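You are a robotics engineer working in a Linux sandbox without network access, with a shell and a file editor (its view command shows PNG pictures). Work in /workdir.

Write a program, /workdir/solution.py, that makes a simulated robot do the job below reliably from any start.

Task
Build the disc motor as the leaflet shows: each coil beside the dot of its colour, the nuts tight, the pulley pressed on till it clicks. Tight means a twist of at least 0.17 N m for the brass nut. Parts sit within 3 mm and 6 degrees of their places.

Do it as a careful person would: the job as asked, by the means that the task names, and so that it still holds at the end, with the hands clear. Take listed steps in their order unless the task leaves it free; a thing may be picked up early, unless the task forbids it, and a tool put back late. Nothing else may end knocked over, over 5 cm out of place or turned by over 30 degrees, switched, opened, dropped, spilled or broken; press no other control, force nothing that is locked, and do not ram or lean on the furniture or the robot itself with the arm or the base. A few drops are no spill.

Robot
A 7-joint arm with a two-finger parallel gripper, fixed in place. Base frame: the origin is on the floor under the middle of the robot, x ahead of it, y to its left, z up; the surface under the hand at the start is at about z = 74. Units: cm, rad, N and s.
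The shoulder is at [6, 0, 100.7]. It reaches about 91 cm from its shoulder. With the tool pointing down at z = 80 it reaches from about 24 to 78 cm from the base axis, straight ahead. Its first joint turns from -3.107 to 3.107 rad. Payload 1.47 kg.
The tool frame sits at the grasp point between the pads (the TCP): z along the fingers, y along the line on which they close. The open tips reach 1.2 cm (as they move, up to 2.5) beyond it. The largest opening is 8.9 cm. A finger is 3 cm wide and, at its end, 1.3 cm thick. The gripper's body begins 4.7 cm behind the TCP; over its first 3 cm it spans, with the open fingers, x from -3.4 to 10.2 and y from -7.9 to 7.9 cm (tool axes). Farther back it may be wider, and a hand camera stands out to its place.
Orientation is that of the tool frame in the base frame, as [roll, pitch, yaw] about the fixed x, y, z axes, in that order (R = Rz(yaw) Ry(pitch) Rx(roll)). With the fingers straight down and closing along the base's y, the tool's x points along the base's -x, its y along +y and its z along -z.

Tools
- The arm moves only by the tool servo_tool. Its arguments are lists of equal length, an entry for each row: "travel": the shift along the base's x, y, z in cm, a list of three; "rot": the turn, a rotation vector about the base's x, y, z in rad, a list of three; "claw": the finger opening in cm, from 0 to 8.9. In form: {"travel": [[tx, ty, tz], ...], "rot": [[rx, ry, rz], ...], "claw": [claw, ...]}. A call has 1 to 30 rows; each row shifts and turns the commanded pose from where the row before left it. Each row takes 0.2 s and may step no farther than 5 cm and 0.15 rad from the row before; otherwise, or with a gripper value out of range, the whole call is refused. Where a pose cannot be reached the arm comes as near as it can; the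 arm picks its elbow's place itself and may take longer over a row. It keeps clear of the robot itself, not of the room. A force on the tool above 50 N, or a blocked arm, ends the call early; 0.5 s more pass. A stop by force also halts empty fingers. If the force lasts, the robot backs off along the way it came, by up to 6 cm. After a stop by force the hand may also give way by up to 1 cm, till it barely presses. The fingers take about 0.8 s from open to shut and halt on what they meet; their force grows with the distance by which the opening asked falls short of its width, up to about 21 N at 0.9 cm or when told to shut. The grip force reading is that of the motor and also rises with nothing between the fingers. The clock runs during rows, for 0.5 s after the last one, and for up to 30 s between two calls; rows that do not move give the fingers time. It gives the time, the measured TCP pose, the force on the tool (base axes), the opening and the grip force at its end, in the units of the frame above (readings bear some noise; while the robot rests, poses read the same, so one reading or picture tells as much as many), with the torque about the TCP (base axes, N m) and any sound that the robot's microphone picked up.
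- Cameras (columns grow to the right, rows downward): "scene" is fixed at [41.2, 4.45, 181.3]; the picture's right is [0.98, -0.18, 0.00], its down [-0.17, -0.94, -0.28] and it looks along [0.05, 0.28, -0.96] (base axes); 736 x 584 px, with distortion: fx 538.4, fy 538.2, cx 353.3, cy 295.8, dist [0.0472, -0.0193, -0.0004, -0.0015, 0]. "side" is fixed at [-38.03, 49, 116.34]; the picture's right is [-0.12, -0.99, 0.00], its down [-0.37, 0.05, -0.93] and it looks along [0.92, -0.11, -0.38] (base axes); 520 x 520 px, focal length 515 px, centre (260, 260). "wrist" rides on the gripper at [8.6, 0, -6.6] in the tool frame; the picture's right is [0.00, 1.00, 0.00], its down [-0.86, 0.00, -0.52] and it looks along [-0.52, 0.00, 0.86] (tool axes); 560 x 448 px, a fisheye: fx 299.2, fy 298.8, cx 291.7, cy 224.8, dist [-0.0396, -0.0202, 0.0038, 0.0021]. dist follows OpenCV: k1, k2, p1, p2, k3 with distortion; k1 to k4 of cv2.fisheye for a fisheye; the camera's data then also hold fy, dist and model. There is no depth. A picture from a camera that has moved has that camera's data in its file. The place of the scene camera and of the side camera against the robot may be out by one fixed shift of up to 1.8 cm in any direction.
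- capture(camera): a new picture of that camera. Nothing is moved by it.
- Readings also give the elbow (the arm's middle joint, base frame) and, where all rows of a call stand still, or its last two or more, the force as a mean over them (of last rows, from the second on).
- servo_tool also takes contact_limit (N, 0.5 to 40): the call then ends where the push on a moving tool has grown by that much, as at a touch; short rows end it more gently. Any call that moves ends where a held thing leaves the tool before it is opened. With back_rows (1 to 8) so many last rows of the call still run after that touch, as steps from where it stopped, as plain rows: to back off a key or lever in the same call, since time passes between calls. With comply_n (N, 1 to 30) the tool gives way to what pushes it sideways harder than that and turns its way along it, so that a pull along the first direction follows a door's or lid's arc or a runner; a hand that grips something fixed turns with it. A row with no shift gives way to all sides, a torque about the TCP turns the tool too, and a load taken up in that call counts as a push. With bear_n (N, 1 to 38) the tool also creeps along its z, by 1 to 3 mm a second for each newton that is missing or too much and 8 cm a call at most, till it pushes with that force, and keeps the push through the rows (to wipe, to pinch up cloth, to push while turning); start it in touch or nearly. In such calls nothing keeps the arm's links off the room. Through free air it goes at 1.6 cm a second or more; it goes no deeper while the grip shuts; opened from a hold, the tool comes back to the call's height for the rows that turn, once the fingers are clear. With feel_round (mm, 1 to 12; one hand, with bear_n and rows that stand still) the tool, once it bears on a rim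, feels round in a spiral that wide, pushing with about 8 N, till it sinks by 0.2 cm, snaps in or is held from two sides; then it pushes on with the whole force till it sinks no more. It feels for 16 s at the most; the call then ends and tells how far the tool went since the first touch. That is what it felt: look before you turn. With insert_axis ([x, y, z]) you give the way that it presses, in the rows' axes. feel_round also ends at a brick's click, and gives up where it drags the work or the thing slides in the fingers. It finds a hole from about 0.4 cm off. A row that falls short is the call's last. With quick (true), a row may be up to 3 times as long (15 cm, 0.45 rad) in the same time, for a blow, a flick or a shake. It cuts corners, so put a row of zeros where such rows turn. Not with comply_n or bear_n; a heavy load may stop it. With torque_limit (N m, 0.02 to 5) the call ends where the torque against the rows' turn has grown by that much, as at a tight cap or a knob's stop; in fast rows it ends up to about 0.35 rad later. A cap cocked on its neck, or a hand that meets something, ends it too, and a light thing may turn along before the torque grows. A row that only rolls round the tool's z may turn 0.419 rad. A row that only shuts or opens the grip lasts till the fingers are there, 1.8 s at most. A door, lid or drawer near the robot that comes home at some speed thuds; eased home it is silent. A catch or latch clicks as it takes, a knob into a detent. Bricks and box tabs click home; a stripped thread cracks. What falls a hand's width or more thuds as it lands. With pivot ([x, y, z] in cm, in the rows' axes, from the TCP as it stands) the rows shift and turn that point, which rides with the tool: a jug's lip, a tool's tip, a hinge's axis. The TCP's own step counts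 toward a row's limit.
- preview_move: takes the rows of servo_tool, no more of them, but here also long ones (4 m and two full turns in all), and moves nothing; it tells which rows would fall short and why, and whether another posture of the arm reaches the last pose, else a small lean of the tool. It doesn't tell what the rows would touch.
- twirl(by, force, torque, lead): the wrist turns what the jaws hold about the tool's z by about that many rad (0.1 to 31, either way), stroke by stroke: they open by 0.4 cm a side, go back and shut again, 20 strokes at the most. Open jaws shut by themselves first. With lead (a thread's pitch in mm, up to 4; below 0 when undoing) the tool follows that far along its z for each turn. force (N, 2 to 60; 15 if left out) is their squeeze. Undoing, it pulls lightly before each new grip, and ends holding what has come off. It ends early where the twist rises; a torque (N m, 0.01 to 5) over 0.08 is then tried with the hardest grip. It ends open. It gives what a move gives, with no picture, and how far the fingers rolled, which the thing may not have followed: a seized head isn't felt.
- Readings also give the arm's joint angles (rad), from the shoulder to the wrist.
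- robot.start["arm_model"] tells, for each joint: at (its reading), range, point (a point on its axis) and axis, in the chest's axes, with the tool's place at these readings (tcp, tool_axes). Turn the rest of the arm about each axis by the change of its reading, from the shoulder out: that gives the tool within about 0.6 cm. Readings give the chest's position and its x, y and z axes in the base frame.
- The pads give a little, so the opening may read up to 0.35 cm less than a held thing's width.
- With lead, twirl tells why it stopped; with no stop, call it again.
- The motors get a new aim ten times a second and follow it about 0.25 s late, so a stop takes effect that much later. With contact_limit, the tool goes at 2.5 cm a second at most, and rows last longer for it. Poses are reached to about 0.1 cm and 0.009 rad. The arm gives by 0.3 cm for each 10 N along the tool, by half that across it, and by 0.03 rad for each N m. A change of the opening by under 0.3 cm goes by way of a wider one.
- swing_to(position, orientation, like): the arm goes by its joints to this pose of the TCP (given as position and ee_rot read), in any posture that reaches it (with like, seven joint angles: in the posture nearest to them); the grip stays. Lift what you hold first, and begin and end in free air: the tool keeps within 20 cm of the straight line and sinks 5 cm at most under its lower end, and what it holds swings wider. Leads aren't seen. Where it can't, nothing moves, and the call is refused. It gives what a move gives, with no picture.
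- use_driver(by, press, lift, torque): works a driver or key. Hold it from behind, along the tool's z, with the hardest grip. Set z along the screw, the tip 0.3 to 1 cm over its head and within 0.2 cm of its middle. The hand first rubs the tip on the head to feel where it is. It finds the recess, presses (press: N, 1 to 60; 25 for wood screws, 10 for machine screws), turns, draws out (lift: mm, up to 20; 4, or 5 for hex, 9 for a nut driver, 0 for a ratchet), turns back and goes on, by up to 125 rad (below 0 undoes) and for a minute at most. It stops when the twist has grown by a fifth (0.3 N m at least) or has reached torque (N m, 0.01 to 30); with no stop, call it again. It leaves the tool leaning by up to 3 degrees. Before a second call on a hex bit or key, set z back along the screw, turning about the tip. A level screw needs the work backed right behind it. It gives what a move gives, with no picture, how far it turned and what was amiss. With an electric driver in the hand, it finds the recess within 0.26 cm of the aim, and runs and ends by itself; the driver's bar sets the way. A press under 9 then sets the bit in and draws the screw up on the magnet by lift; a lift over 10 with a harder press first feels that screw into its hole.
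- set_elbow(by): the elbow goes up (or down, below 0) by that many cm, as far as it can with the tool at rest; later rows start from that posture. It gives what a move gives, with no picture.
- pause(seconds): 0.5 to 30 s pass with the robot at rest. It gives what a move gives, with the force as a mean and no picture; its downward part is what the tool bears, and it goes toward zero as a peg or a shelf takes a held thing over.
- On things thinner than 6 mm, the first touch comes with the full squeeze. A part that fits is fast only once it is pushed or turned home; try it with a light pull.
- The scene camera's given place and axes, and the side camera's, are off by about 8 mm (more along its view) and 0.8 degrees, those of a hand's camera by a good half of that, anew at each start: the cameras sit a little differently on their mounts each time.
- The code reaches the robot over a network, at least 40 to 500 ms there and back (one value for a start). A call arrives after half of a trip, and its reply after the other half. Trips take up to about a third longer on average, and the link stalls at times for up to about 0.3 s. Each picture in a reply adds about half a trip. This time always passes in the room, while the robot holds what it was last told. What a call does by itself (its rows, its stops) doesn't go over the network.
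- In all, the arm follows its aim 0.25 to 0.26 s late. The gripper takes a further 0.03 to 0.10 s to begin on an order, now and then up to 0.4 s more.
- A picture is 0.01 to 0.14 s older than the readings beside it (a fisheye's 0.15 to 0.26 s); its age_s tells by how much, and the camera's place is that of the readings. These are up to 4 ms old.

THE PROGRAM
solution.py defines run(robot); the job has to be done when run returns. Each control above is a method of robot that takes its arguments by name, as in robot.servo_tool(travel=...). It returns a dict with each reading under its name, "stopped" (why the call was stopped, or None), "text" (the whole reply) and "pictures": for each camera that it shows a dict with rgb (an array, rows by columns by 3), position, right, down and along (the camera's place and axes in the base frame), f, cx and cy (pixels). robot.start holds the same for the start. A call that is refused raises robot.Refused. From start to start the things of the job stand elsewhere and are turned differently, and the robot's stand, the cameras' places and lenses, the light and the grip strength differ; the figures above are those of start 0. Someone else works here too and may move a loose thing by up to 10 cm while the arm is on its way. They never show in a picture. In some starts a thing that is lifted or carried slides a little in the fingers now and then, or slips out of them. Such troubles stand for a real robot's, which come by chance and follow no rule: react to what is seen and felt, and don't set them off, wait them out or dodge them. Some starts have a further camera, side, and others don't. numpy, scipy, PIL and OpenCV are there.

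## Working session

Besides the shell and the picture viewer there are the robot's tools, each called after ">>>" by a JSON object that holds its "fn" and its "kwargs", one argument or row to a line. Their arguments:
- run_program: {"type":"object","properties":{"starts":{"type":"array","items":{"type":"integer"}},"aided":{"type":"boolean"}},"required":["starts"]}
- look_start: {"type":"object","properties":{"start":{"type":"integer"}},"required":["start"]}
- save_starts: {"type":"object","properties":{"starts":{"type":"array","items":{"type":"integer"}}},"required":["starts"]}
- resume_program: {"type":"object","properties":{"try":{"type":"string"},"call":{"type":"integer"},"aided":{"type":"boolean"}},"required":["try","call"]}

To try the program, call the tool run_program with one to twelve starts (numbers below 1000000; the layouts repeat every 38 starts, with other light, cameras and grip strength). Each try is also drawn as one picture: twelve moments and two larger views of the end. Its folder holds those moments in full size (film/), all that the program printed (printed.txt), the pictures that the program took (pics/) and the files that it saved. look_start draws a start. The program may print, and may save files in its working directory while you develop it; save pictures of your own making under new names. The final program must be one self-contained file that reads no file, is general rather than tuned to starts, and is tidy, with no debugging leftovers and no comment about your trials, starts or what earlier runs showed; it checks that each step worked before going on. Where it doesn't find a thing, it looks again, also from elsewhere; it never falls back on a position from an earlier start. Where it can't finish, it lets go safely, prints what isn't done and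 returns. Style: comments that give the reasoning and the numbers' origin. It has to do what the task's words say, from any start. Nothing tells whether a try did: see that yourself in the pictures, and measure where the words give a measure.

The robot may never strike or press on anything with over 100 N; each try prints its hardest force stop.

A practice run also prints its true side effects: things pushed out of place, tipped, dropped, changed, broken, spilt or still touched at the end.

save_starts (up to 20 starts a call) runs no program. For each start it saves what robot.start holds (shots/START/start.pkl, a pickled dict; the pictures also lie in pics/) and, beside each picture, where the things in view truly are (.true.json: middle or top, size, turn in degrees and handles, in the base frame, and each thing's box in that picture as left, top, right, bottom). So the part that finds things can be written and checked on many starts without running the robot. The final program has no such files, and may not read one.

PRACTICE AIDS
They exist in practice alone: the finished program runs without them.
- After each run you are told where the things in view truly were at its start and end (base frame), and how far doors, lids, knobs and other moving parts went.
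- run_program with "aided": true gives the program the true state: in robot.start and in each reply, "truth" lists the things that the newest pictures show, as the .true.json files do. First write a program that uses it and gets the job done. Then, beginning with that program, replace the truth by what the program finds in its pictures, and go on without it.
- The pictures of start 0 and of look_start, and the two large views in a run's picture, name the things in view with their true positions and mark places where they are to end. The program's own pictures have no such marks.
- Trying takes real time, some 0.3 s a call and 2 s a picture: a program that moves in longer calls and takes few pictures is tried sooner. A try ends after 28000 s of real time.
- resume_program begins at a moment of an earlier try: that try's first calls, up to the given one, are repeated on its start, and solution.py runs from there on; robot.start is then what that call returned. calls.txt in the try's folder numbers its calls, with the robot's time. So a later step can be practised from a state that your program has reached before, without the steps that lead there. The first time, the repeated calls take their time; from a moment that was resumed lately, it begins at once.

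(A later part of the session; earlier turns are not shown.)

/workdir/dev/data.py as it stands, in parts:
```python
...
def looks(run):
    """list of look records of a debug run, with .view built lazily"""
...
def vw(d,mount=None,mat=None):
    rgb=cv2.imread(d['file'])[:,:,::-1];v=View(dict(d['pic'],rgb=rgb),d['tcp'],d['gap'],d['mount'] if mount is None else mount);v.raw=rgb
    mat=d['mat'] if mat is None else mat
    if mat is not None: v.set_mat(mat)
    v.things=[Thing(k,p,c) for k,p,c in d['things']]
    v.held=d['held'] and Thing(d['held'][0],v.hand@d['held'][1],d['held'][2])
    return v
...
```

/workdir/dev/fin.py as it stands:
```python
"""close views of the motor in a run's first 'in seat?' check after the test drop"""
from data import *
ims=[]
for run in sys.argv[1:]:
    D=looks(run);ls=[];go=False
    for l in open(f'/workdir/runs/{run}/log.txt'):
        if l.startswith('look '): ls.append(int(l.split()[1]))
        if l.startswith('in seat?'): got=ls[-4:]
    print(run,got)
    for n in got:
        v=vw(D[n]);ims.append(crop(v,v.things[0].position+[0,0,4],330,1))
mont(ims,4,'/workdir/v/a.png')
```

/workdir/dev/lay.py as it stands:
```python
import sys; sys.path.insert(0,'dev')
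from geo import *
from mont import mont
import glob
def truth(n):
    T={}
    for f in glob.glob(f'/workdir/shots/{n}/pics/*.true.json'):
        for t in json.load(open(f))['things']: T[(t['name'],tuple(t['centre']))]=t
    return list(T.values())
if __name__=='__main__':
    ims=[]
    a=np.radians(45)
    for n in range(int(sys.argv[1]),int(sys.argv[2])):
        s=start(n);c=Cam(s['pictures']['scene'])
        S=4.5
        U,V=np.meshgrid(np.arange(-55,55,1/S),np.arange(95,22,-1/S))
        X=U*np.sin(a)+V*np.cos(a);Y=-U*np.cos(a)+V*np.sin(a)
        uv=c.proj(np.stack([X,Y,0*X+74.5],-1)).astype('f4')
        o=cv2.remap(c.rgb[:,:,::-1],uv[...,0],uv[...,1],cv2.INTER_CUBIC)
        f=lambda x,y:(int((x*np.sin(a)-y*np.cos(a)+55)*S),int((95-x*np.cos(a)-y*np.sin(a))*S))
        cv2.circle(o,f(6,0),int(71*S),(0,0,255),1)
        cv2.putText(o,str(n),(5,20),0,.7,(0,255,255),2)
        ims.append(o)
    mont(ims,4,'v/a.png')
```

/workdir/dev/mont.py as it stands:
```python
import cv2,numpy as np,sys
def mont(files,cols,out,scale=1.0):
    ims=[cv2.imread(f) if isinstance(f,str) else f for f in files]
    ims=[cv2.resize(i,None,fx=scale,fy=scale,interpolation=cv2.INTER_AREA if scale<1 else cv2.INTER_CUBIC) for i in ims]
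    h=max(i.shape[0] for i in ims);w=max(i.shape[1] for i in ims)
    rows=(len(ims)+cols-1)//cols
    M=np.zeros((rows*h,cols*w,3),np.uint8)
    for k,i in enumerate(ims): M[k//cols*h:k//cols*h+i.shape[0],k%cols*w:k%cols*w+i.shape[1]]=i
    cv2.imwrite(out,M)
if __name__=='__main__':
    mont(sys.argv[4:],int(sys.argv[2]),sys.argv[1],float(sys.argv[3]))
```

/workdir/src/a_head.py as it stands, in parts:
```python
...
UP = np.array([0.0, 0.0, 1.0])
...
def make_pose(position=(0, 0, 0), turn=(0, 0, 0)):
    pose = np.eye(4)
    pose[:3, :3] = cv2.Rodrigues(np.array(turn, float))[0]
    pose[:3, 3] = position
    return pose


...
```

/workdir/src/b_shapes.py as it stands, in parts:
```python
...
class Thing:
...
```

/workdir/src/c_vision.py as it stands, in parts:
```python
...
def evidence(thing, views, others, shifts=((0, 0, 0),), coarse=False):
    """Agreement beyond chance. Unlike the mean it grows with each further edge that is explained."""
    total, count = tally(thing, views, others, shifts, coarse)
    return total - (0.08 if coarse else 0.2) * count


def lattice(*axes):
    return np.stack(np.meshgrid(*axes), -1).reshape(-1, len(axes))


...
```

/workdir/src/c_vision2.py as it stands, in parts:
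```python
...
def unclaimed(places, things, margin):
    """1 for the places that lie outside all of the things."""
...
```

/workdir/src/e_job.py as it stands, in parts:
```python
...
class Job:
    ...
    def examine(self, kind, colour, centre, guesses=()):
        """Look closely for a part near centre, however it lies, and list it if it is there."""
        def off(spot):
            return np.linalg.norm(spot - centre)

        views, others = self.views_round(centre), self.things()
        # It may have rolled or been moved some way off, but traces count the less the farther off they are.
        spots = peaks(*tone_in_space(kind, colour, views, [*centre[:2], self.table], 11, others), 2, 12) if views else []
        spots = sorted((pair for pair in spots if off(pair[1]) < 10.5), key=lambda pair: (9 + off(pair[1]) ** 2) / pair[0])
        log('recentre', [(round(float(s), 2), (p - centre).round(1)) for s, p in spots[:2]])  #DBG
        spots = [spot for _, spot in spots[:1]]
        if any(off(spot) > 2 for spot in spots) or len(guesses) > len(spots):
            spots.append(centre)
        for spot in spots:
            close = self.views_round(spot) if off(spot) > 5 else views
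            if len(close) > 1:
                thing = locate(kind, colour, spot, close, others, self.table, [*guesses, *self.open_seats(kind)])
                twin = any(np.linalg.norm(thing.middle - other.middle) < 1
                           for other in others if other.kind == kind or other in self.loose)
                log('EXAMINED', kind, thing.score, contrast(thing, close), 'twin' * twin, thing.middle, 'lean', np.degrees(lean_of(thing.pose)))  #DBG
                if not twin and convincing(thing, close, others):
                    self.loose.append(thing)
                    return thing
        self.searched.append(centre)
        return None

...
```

```bash
cd /workdir; python3 dev/fin.py 022_start11 022_start5; cat > dev/t29.py <<'E'
from data import *
def level(kind,views,stator,others):
    axis=np.arange(-11,11,0.25);found=[]
    for z in np.arange(0,10,0.3):
        thing=Thing(kind,make_pose(stator.position+z*UP));shifts=lattice(axis,axis,[0]);shifts=shifts[(unclaimed(thing.middle+shifts,others,0)>0)]
        m=evidence(thing,views,(),shifts,coarse=True);found.append((m.max(),thing.middle+shifts[m.argmax()]))
    return sorted(found,key=lambda f:-f[0])
for run,ns,kind in eval(sys.argv[1]):
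    D=looks(run);V=[vw(D[n]) for n in ns];th=V[0].things;t0=time.time();F=level(kind,V,th[0],th)
    print(run,round(time.time()-t0),[(int(s),p.round(1)) for s,p in F[:5]])
E
for s in 11 5; do sed -n '/TROUBLE TEST/,$p' runs/022_start$s/log.txt | grep '^HUNT bear\|^EXAMINED bear' | sed -E 's/array\(|\)//g; s/([0-9]\.[0-9]{2})[0-9]+/\1/g; s/  */ /g; s/EXAMINED/EX/' | cut -c1-110 | head -9; done
```

```text
022_start11 [222, 223, 224, 225]
022_start5 [56, 57, 58, 59]
HUNT bearing None [(0.03, 0.02, [43.8, 34.5, 76.8], (0.06, 0.01, [30.7, 17.1, 74.6], (0.03, 0.01, [52.7, 36.7,
EX bearing 0.25 0.28 [37.84 29.73 78.43] lean 77.49
EX bearing 0.27 0.12 [43.89 34.75 77.12] lean 77.06
EX bearing 0.14 0.13 [32.51 19. 75.56] lean 74.83
HUNT bearing None [(0.68, 0.29, [40.2, 15.7, 80. ], (0.66, 0.28, [37.4, 17.7, 78.8], (0.71, 0.27, [34.2, 18.5,
EX bearing 0.29 0.08 [37.34 15.17 75.63] lean 87.44
EX bearing 0.08 0.21 [41.41 15.79 82.13] lean 86.3
EX bearing 0.26 0.09 [33.93 17.94 75.71] lean 84.97
EX bearing 0.3 0.08 [35.41 17.62 77.43] lean 88.61
HUNT bearing None [(0.37, 0.35, [53.5, 25.1, 77.2], (0.06, 0.06, [51.1, 23.9, 85.6], (0.06, 0.06, [51.9, 24.3,
EX bearing 0.6 -0.00 [53.57 24.98 76.68] lean 12.31
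HUNT bearing None [(0.59, 0.49, [62.3, 15.9, 75.2], (0.43, 0.35, [62.1, 16.1, 74.6], (0.03, 0.02, [63.9, 15.1,
EX bearing 0.35 0.24 [62.12 16.01 75.44] lean 88.91
EX bearing 0.36 0.24 [62.12 16.01 75.47] lean 89.1
HUNT bearing None [(0.4, 0.08, [41.9, 9.9, 80.4], (0.31, 0.05, [39.5, 9.9, 77.6], (0.69, 0.03, [62.3, 15.9, 75
EX bearing 0.25 0.16 [37. 8.8 75.35] lean 89.61
EX bearing 0.13 0.04 [40.95 8.47 81.44] lean 68.3
EX bearing 0.26 0.17 [38.16 8.22 75.7 ] lean 83.72
```

View /workdir/v/a.png

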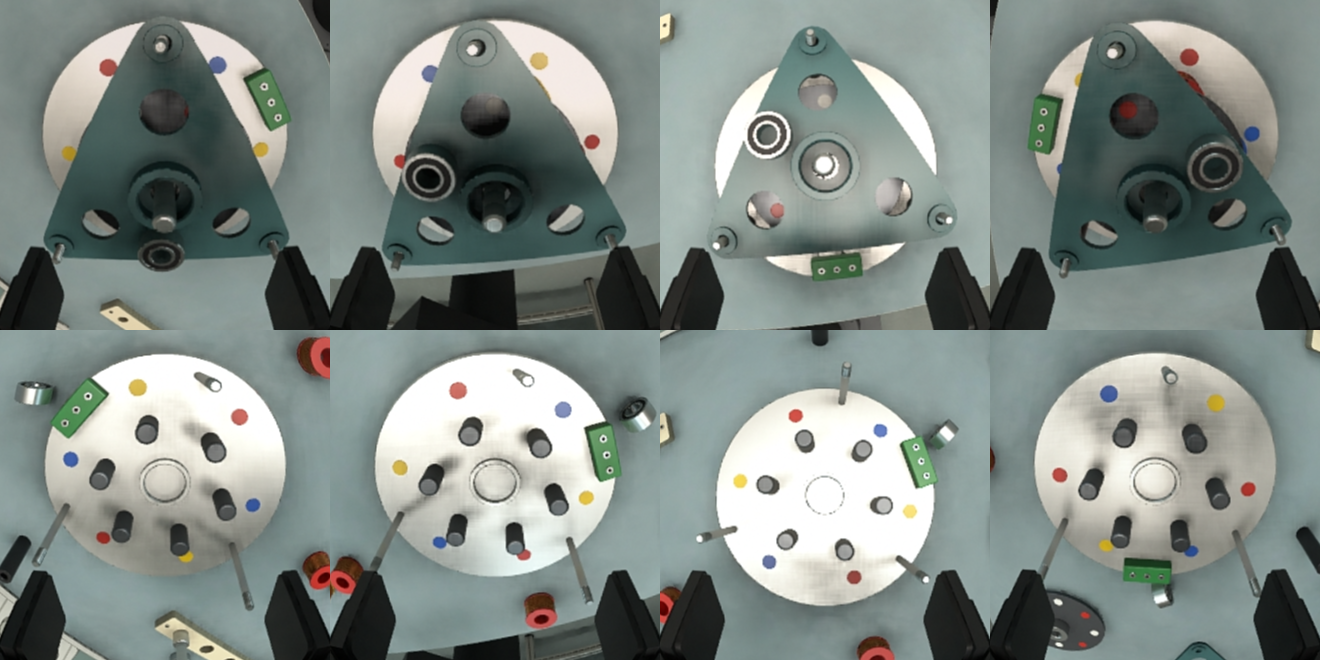

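```bash
cd /workdir; ls; wc -l src/*
```

```text
dev
keep
pics
runs
shots
solution.py
src
start0
v
   57 src/a_head.py
    5 src/a_log.py
  152 src/b_shapes.py
  262 src/c_vision.py
  324 src/c_vision2.py
  236 src/d_arm.py
  872 src/e_job.py
    4 src/f_test.py
 1912 total
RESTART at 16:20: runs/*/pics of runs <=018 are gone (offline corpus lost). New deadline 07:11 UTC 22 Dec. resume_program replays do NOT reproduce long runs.
017: 6/10. fails: bearing in seat not found (15), lying/leaning shaft rejected (17, 27), coil wedged by poles (26). 24: twirl 0.24 not reached (weak grip?), far sleeve missed by find.
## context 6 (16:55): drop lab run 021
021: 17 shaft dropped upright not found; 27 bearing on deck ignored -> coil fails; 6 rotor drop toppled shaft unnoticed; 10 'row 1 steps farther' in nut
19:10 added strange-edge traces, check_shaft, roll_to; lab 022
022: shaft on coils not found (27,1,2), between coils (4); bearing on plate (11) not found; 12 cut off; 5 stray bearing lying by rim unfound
```

```bash
cd /workdir; cat src/a_head.py src/a_log.py src/b_shapes.py
```

```text
"""Assemble the disc motor with a 7-joint arm, a parallel gripper and the wrist camera.

Units are cm, rad, N and s. A pose is a 4 x 4 matrix in the base frame.
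"""
from collections import Counter, namedtuple
from itertools import product

import cv2
import numpy as np
from scipy.ndimage import gaussian_filter, maximum_filter
from scipy.optimize import least_squares
from scipy.spatial import cKDTree
from scipy.spatial.transform import Rotation

TAU = 2 * np.pi
UP = np.array([0.0, 0.0, 1.0])


# ---------------------------------------------------------------- geometry

def wrap(angle, period=TAU):
    return (angle + period / 2) % period - period / 2


def heading(angle):
    return np.array([np.cos(angle), np.sin(angle), 0.0])


def make_pose(position=(0, 0, 0), turn=(0, 0, 0)):
    pose = np.eye(4)
    pose[:3, :3] = cv2.Rodrigues(np.array(turn, float))[0]
    pose[:3, 3] = position
    return pose


def apply(pose, points):
    return np.asarray(points, float) @ pose[:3, :3].T + pose[:3, 3]


def yaw_of(pose):
    return np.arctan2(pose[1, 0], pose[0, 0])


def lean_of(pose):
    return np.arccos(np.clip(pose[2, 2], -1, 1))


def nudged(pose, step):
    """The pose shifted by step[:3] and turned about its own origin by step[3:], in base axes."""
    result = make_pose(pose[:3, 3] + step[:3], step[3:])
    result[:3, :3] = result[:3, :3] @ pose[:3, :3]
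    return result


def around(radius, degrees):
    return [tuple(radius * heading(a)[:2]) for a in np.radians(degrees)]

import pickle, time, os  #DBG
np.set_printoptions(precision=2, suppress=True, linewidth=250, legacy='1.25')  #DBG
LOG = None  #DBG
def log(*a):  #DBG
    print(*[round(x, 2) if isinstance(x, float) else x for x in a], file=LOG, flush=True)  #DBG

# ---------------------------------------------------------------- the kit

class Shape:
    """A part as upright cylinders and edges, with the origin under the middle of its foot.

    drums (x, y, radius, bottom, top) are real cylinders and give edges; fill only stands in for
    other matter, which hides things and is in the way. rings (x, y, radius, z) and lines
    (from, to) are further edges.
    """

    def __init__(self, drums=(), rings=(), lines=(), fill=()):
        self.drums = np.array(drums, float).reshape(-1, 5)
        self.solids = np.array([*drums, *fill], float).reshape(-1, 5)
        self.radius = (np.hypot(*self.solids[:, :2].T) + self.solids[:, 2]).max()
        self.height = self.solids[:, 4].max()
        self.middle = self.height / 2 * UP
        self.extent = np.hypot(self.radius, self.height / 2)
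        self.rings = list(rings)  #DBG
        self.hulls = [np.array(self.skin_of(*solid)) for solid in self.solids]
        self.skin = np.vstack(self.hulls)
        points, tangents = [], []
        for x, y, r, z in [*rings, *[(x, y, r, z) for x, y, r, *ends in drums for z in ends]]:
            a = np.linspace(0, TAU, int(np.clip(TAU * r / 0.2, 14, 90)), endpoint=False)
            points.append(np.c_[x + r * np.cos(a), y + r * np.sin(a), np.full(len(a), z)])
            tangents.append(np.c_[-np.sin(a), np.cos(a), 0 * a])
        for start, end in np.array(lines, float).reshape(-1, 2, 3):
            length = np.linalg.norm(end - start)
            points.append(np.linspace(start, end, int(np.clip(length / 0.3, 6, 40))))
            tangents.append(np.tile((end - start) / length, (len(points[-1]), 1)))
        self.points, self.tangents = np.vstack(points), np.vstack(tangents)

    @staticmethod
    def skin_of(x, y, r, bottom, top):
        """Points on a cylinder's side and ends, close enough together that no finger fits between."""
        circles = [(r, z) for z in np.linspace(top, bottom, int((top - bottom) / 1.5) + 2)]
        circles += [(inner, z) for inner in np.arange(0, r - 0.4, 0.8) for z in (bottom, top)]
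        return [(x + dx, y + dy, z) for radius, z in circles
                for dx, dy in around(radius, np.linspace(0, 360, int(10 * radius) + 4)[1:])]

    def edges(self, eye):
        """Edge points and their tangents, with the outlines that the drums show to this eye."""
        points, tangents = [self.points], [self.tangents]
        for x, y, r, bottom, top in self.drums:
            distance = np.hypot(eye[0] - x, eye[1] - y)
            z = np.arange(bottom + 0.15, top - 0.1, 0.25)
            if distance > 1.5 * r:
                for side in (-1, 1):
                    a = np.arctan2(eye[1] - y, eye[0] - x) + side * np.arccos(r / distance)
                    points.append([x, y, 0] + r * heading(a) + np.outer(z, UP))
                    tangents.append(np.tile(UP, (len(z), 1)))
        return np.vstack(points), np.vstack(tangents)

    def hides(self, points, eye):
        """Which points have a solid, shrunk by 0.4 mm, between them and the eye (own frame)."""
        ray = eye - points
        x, y, r, bottom, top = self.solids.T[:, :, None]
        dx, dy = points[:, 0] - x, points[:, 1] - y
        a = ray[:, 0] ** 2 + ray[:, 1] ** 2 + 1e-9
        b = (dx * ray[:, 0] + dy * ray[:, 1]) / a
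        root = np.sqrt(np.maximum(b * b - (dx * dx + dy * dy - (r - 0.04) ** 2) / a, 0))
        rise = ray[:, 2] + 1e-9
        low, high = (bottom + 0.04 - points[:, 2]) / rise, (top - 0.04 - points[:, 2]) / rise
        enter = np.maximum(np.maximum(-b - root, np.minimum(low, high)), 0)
        leave = np.minimum(np.minimum(-b + root, np.maximum(low, high)), 1)
        return (enter < leave).any(0)


POLES = around(4.4, range(0, 360, 60))
DOTS = around(7.1, range(0, 360, 60))
STUDS = around(8.0, (90, 210, 330))
WINDOWS = around(4.6, (90, 210, 330))
DECK = 1.8
RACK_HOLES = (-7.2, -2.4, 2.4, 7.2)

SHAPES = {
    'stator': Shape(
        drums=[*[(*p, 0.68, DECK, 4.25) for p in POLES], *[(*p, 0.29, DECK, 9.0) for p in STUDS]],
        rings=[(0, 0, 9.2, DECK), (0, 0, 1.45, 2.35), *[(*p, 0.57, DECK) for p in DOTS]],
        fill=[(0, 0, 9.2, 0, DECK), (0, 0, 1.85, DECK, 2.3),
              *[(x, -8.1, 1.2, DECK, 3.2) for x in (-1.2, 0, 1.2)]]),  # the terminal block
    'bearing': Shape([(0, 0, 1.39, 0, 1.2)], [(0, 0, r, z) for r in (1.15, 0.82, 0.62) for z in (0, 1.2)]),
    'coil': Shape([(0, 0, 1.59, 0.05, 2.43)], [(0, 0, 0.76, z) for z in (0.05, 2.43)]),
    'shaft': Shape([(0, 0, 0.58, 0.05, 1.1), (0, 0, 0.89, 1.1, 2.68), (0, 0, 0.58, 2.68, 8.1)],
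                   [(0, 0, 0.47, 8.24)]),
    'rotor': Shape([(0, 0, 5.55, 0.05, 0.78), (0, 0, 1.38, 0.78, 2.15)], [(0, 0, 0.7, 2.15)]),
    'sleeve': Shape([(0, 0, 0.78, 0.05, 5.2)], [(0, 0, 0.41, z) for z in (0.05, 5.2)]),
    'plate': Shape(
        drums=[(0, 0, 1.99, 0.45, 1.28), *[(*p, 0.88, 0.45, 0.73) for p in STUDS]],
        rings=[(0, 0, 1.49, 1.22), *[(*p, 1.19, 0.42) for p in WINDOWS],
               *[(*p, 0.38, 0.73) for p in STUDS]],
        lines=[[5.2 * heading(a) + s * heading(a + TAU / 4) + 0.4 * UP for s in (-6.8, 6.8)]
               for a in np.radians((30, 150, 270))],
        fill=[(0, 0, 5.2, 0, 0.4), *[(*p, 2.8, 0, 0.4) for p in around(4.8, (90, 210, 330))],
              *[(*p, 1.2, 0, 0.4) for p in STUDS]]),
    'nut': Shape([(0, 0, 0.7, 0.03, 0.86), (0, 0, 1.22, 0.86, 1.99)], [(0, 0, 0.34, z) for z in (0.03, 1.99)]),
    'pulley': Shape([(0, 0, 1.69, 0.03, 0.33), (0, 0, 1.69, 1.27, 1.59)], [(0, 0, 0.6, 0.03)],
                    fill=[(0, 0, 1.2, 0.33, 1.27)]),
    'rack': Shape(
        rings=[(x, 0, 0.88, 1.15) for x in RACK_HOLES],
        lines=[[(-10, y, 1.15), (10, y, 1.15)] for y in (-1.5, 1.5)]
        + [[(x, -1.4, 1.15), (x, 1.4, 1.15)] for x in (-10.05, 10.05)],
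        fill=[(x, y, 0.75, 0, 1.15) for x in np.linspace(-9.4, 9.4, 24) for y in (-0.8, 0.8)]),
    # A 42 x 30 cm sheet on a stand: its foot runs along x, and it leans back by 31 degrees.
    'leaflet': Shape(
        lines=[[(-21, 0, 0.2), (21, 0, 0.2)], *[[(x, 0, 0.2), (x, 15.45, 25.9)] for x in (-21, 21)]],
        fill=[(x, y, 1.5, 1.66 * y - 2.5, 1.66 * y) for x in np.linspace(-19.5, 19.5, 15)
              for y in np.arange(1.5, 16, 2.0)]),
}

# All of the stator that shows edges: what stands on its deck, the dots and the rim.
SHAPES['relief'] = Shape(
    rings=[(0, 0, 9.2, DECK)],
    fill=[*[solid for solid in SHAPES['stator'].solids if solid[2] < 9],
          *[(*p, 0.57, DECK, DECK) for p in DOTS], *[(*p, 0.15, 0, DECK) for p in around(9.2, range(0, 360, 2))]])

TWO_ENDED = ('bearing', 'coil', 'sleeve')  # the same either way up


class Thing:
    def __init__(self, kind, pose, colour=None):
        self.kind, self.pose, self.colour = kind, pose, colour
        self.shape = SHAPES[kind]
        self.score = 0.0

    @property
    def position(self):
        return self.pose[:3, 3]

    @property
    def middle(self):
        return apply(self.pose, self.shape.middle)

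    @property
    def skin(self):
        return apply(self.pose, self.shape.skin)

    @property
    def upright(self):
        return lean_of(self.pose) < 0.08

    def flipped(self):
        return Thing(self.kind, self.pose @ make_pose(2 * self.shape.middle, (np.pi, 0, 0)), self.colour)

    def local(self, points):
        return (points - self.position) @ self.pose[:3, :3]


def apart(one, other):
    """The level distance between the circles that enclose two things."""
    return np.hypot(*(one.position - other.position)[:2]) - one.shape.radius - other.shape.radius
```

```bash
cd /workdir; cat src/c_vision.py
```

```text
# ---------------------------------------------------------------- seeing

# The wrist camera's nominal place on the tool: right, down, along and position as columns.
MOUNT = np.array([[0, -0.8559, -0.517, 8.63],
                  [1, 0, 0, 0],
                  [0, -0.517, 0.8559, -6.58],
                  [0, 0, 0, 1]])


def finger_tip(gap):
    """How far the tips reach beyond the TCP: they swing on 5.5 cm links, 1.2 open, 2.5 shut."""
    return np.sqrt(5.5 ** 2 - (gap / 2 - 0.9) ** 2) - 3.0


def finger_boxes(gap):
    """Tip, back and knuckle of both fingers as x, y and z spans in the tool frame."""
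    tip = finger_tip(gap)
    steps = ((0.9, 1.6, 0), (1.4, 4.2, 1.4), (3.5, 9.0, 4.2))  # thickness; from, to behind the tip
    return [((-1.55, 1.55), sorted((s * gap / 2, s * (gap / 2 + thick))), (tip - back, tip - front))
            for s in (-1, 1) for thick, back, front in steps]


def sample(image, pixels):
    pixels = np.asarray(pixels, np.float32)
    flat = pixels.reshape(-1, pixels.shape[-2], 2)
    values = cv2.remap(image, flat, None, cv2.INTER_LINEAR, borderMode=cv2.BORDER_CONSTANT)
    return values.reshape(pixels.shape[:-1] + image.shape[2:])


def tints(rgb):
    """Redness, blueness and brightness: the logarithms of red / green, blue / green and green."""
    red, green, blue = np.moveaxis(np.log(rgb + 5), -1, 0)
    return np.stack([red - green, blue - green, green], -1)


class View:
    """One picture of the wrist camera, with the hand's pose at that moment."""

    def __init__(self, picture, position, gap, mount):
        self.lens = np.array([picture['f'], picture['fy'], picture['cx'], picture['cy']])
        self.bend = picture['dist']
        # The picture's axes carry more digits than the tool's reading.
        axes = np.transpose([picture['right'], picture['down'], picture['along']])
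        self.hand = make_pose(position)
        self.hand[:3, :3] = Rotation.from_matrix(axes @ MOUNT[:3, :3].T).as_matrix()
        self.gap = gap
        self.rgb = cv2.GaussianBlur(picture['rgb'].astype(np.float32), (0, 0), 0.6)
        self.ridges = self._ridges()
        self.haze = cv2.GaussianBlur(self.ridges, (0, 0), 1.6)  # for searching on a coarse grid
        self.news = np.ones(self.rgb.shape[:2], np.float32)
        self.set_mount(mount)

    def set_mount(self, mount):
        self.camera = self.hand @ mount
        self.eye = self.camera[:3, 3]
        self.free = self._free()

    def project(self, points, camera=None):
        camera = self.camera if camera is None else camera
        q = (points - camera[:3, 3]) @ camera[:3, :3]
        r = np.hypot(q[..., 0], q[..., 1]) + 1e-9
        angle = np.minimum(np.arctan2(r, q[..., 2]), 1.4)
        a, k = angle * angle, self.bend
        scale = angle * (1 + a * (k[0] + a * (k[1] + a * (k[2] + a * k[3])))) / r
        return q[..., :2] * scale[..., None] * self.lens[:2] + self.lens[2:]

    def set_mat(self, mat):
        """Express the colours against the bench mat, which cancels colour cast and exposure."""
        self.tints = tints(self.rgb)
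        plain = (np.abs(self.tints[..., :2] - mat).max(2) < 0.04) & (self.free > 0)
        self.tints -= np.float32([*mat, np.median(self.tints[plain if plain.any() else self.free > 0, 2])])

    def set_news(self, earlier):
        """Mark what has changed since a picture from the same place, to within 2 pixels."""
        near = np.ones((5, 5), np.uint8)
        excess = np.maximum(self.tints - cv2.dilate(earlier.tints, near), cv2.erode(earlier.tints, near) - self.tints)
        self.news = (excess > [0.05, 0.05, 0.15]).any(2).astype(np.float32)

    def has_tone(self, tones):
        return np.max([cv2.inRange(self.tints, *np.transpose(TONES[tone])) for tone in tones], 0) / np.float32(255)

    def silhouette(self, thing):
        mask = np.zeros(self.free.shape, np.uint8)
        for hull in thing.shape.hulls:
            outline = np.rint(8 * self.project(apply(thing.pose, hull))).astype(np.int32)
            cv2.fillConvexPoly(mask, cv2.convexHull(outline), 1, shift=3)
        return mask

    def cover(self, things):
        """1 where one of the things is, give or take 2 pixels."""
        mask = np.max([np.zeros(self.free.shape, np.uint8), *map(self.silhouette, things)], 0)
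        return cv2.dilate(mask, np.ones((5, 5), np.uint8)).astype(np.float32)

    @property
    def sharp(self):
        """Edges of over 5 % brightness a pixel; shadows and the steel's brushing stay below that."""
        light = np.log(self.rgb.mean(2) + 30)
        return np.hypot(*(cv2.Scharr(light, -1, *d) / 32 for d in ((1, 0), (0, 1)))) > 0.05

    def _free(self):
        """1 where the picture shows the room: not the lens's black rim, the fingers or the palm."""
        free = np.zeros(self.rgb.shape[:2], np.uint8)
        cv2.circle(free, tuple(self.lens[2:].astype(int)), 275, 1, -1)
        free[:3], free[385:], free[:, :3], free[:, -3:] = 0, 0, 0, 0
        for box in finger_boxes(self.gap):
            points = lattice(*np.linspace(*np.transpose(box), 5).T)
            outline = self.project(apply(self.hand, points))
            cv2.fillConvexPoly(free, cv2.convexHull(np.rint(outline).astype(np.int32)), 0)
        return cv2.erode(free, np.ones((5, 5), np.uint8)).astype(np.float32)

    def _ridges(self):
        """Edge direction at twice its angle, of length near 1 on the crest of a clear edge."""
        light = cv2.GaussianBlur(np.log(self.rgb + 30), (0, 0), 0.6)
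        gx, gy = (cv2.Scharr(light, -1, *d) / 32 for d in ((1, 0), (0, 1)))
        xx, yy, xy = (gx * gx).mean(2), (gy * gy).mean(2), (gx * gy).mean(2)
        crest = cv2.dilate(xx + yy, np.ones((3, 3), np.uint8))
        return np.dstack([xx - yy, 2 * xy]) / (crest + 0.015 ** 2)[..., None]

    def edges(self, thing, others=()):
        """The thing's edge points that nothing known hides (own frame), and their normals here."""
        eye = thing.local(self.eye)
        points, tangents = thing.shape.edges(eye)
        shown = ~thing.shape.hides(points, eye)
        world = apply(thing.pose, points)
        for other in others:
            if other is not thing and other.kind != 'leaflet' and apart(other, thing) < 10:
                shown &= ~other.shape.hides(other.local(world), other.local(self.eye))
        points, tangents = points[shown], tangents[shown]
        along = (self.project(apply(thing.pose, points + 0.01 * tangents))
                 - self.project(apply(thing.pose, points)))
        along /= np.linalg.norm(along, axis=1, keepdims=True) + 1e-12
        return points, along[:, ::-1] * [1, -1]

    def agreement(self, pixels, normals, coarse=False):
        """How well the picture's edges at these pixels run as expected, from -1 to 1."""
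        ridges = sample(self.haze if coarse else self.ridges, pixels)
        nx, ny = normals.T
        return ridges[..., 0] * (nx * nx - ny * ny) + ridges[..., 1] * 2 * nx * ny

    def snap_to_edges(self, pixels, normals, reach):
        """The nearest good edge along each normal, to a fraction of a pixel, and its weight."""
        steps = np.arange(-reach - 1, reach + 1.01, 0.25)
        line = pixels[:, None] + steps[:, None] * normals[:, None]
        profile = sample(self.rgb, line)
        slope = np.linalg.norm(profile[:, 6:] - profile[:, :-6], axis=2)
        steps, left, middle, right = steps[4:-4], slope[:, :-2], slope[:, 1:-1], slope[:, 2:]
        merit = np.sqrt(middle) * np.exp(-(steps / reach) ** 2) * (middle >= np.maximum(left, right))
        best = np.arange(len(pixels)), merit.argmax(1)
        shift = 0.125 * (left - right)[best] / np.minimum((left - 2 * middle + right)[best], -1e-6)
        found = pixels + normals * (steps[best[1]] + np.clip(shift, -0.25, 0.25))[:, None]
        weight = np.clip(2 * self.agreement(found, normals) - 0.4, 0, 1)
        return found, weight * (sample(self.free, found) > 0.99) * (merit[best] > 0)


def tally(thing, views, others, shifts, coarse):
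    """Summed edge agreement and number of edge points in view, for each shift of the thing."""
    shifts = np.asarray(shifts, float)
    total, count = np.zeros((2, len(shifts)))
    for view in views:
        points, normals = view.edges(thing, others)
        if len(points):
            pixels = view.project(apply(thing.pose, points) + shifts[:, None])
            free = sample(view.free, pixels)
            total += (view.agreement(pixels, normals, coarse) * free).sum(1)
            count += free.sum(1)
    return total, count


def scores(thing, views, others=(), shifts=((0, 0, 0),), coarse=False):
    """Mean edge agreement, 0 to 1. Ten blank points are added so that a few lucky ones don't count."""
    total, count = tally(thing, views, others, shifts, coarse)
    return total / (count + 10)


def evidence(thing, views, others, shifts=((0, 0, 0),), coarse=False):
    """Agreement beyond chance. Unlike the mean it grows with each further edge that is explained."""
    total, count = tally(thing, views, others, shifts, coarse)
    return total - (0.08 if coarse else 0.2) * count


def lattice(*axes):
    return np.stack(np.meshgrid(*axes), -1).reshape(-1, len(axes))


def slide(thing, views, others, span, step):
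    """Move the thing to its best place on a level grid."""
    axis = np.arange(-span, span + step / 2, step)
    shifts = lattice(axis, axis, [0])
    result = scores(thing, views, others, shifts, coarse=True)
    thing.pose = make_pose(shifts[result.argmax()]) @ thing.pose
    return result.max()


def spin(thing, views, others, turns):
    """Turn the thing about the vertical by the best of these angles."""
    poses = [nudged(thing.pose, [0, 0, 0, 0, 0, turn]) for turn in turns]
    result = [scores(Thing(thing.kind, pose), views, others, coarse=True)[0] for pose in poses]
    thing.pose = poses[int(np.argmax(result))]
    return max(result)


def match_edges(thing, view, others, reach):
    points, normals = view.edges(thing, others)
    if not len(points):
        return points, normals, normals, np.zeros(0)
    return (points, normals,
            *view.snap_to_edges(view.project(apply(thing.pose, points)), normals, reach))


def fit(thing, views, others, freedoms, reaches=(3, 2, 1.5)):
    """Refine the pose on the edges. Each row of freedoms is a step (see nudged) of likely size."""
    freedoms, start = np.asarray(freedoms, float), thing.pose
    amounts = np.zeros(len(freedoms))
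    for reach in reaches:
        matches = [(view, *match_edges(thing, view, others, reach)) for view in views]

        def misfit(amounts):
            pose = nudged(start, amounts @ freedoms)
            return np.concatenate([0.4 * amounts] + [
                weight * ((view.project(apply(pose, points)) - found) * normals).sum(1)
                for view, points, normals, found, weight in matches])

        amounts = least_squares(misfit, amounts, loss='cauchy', f_scale=0.3 * reach, max_nfev=12).x
        thing.pose = nudged(start, amounts @ freedoms)
    return scores(thing, views, others)[0]


LEVEL = np.diag([0.5, 0.5, 0, 0, 0, 0])[:2]
LEVEL_AND_YAW = np.diag([0.5, 0.5, 0, 0, 0, 0.1])[[0, 1, 5]]
ANY_WAY = np.diag([0.5, 0.5, 0.5, 0.2, 0.2, 0.2])


def calibrate(stator, views):
    """The camera's true mount, fitted together with the stator's pose on views from all round."""
    copies = [Thing('stator', stator.pose) for _ in views]
    for copy, view in zip(copies, views):
        slide(copy, [view], (), 2.0, 0.2)
        fit(copy, [view], (), np.diag([0.5, 0.5, 0.5, 0.02, 0.02, 0.05]), (6, 4, 3, 2))
    start, x = stator.pose, np.zeros(10)
    likely = np.array([0.5, 0.5, 0.5, 0.012, 0.012, 0.012, 2, 2, 1, 0.1])

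    def unpack(x):
        x = x * likely
        return MOUNT @ make_pose(x[:3], x[3:6]), nudged(start, [*x[6:9], 0, 0, x[9]])

    for reach in (1.5, 2, 1.5, 1.5):
        matches = [(view, *match_edges(copy, view, (), reach)) for copy, view in zip(copies, views)]

        def misfit(x):
            mount, pose = unpack(x)
            return np.concatenate([0.4 * x] + [
                weight * ((view.project(apply(pose, points), view.hand @ mount) - found) * normals).sum(1)
                for view, points, normals, found, weight in matches])

        x = least_squares(misfit, least_squares(misfit, x).x, loss='cauchy', f_scale=0.4).x
        mount, stator.pose = unpack(x)
        for copy, view in zip(copies, views):
            copy.pose = stator.pose
            view.set_mount(mount)
    return mount
```

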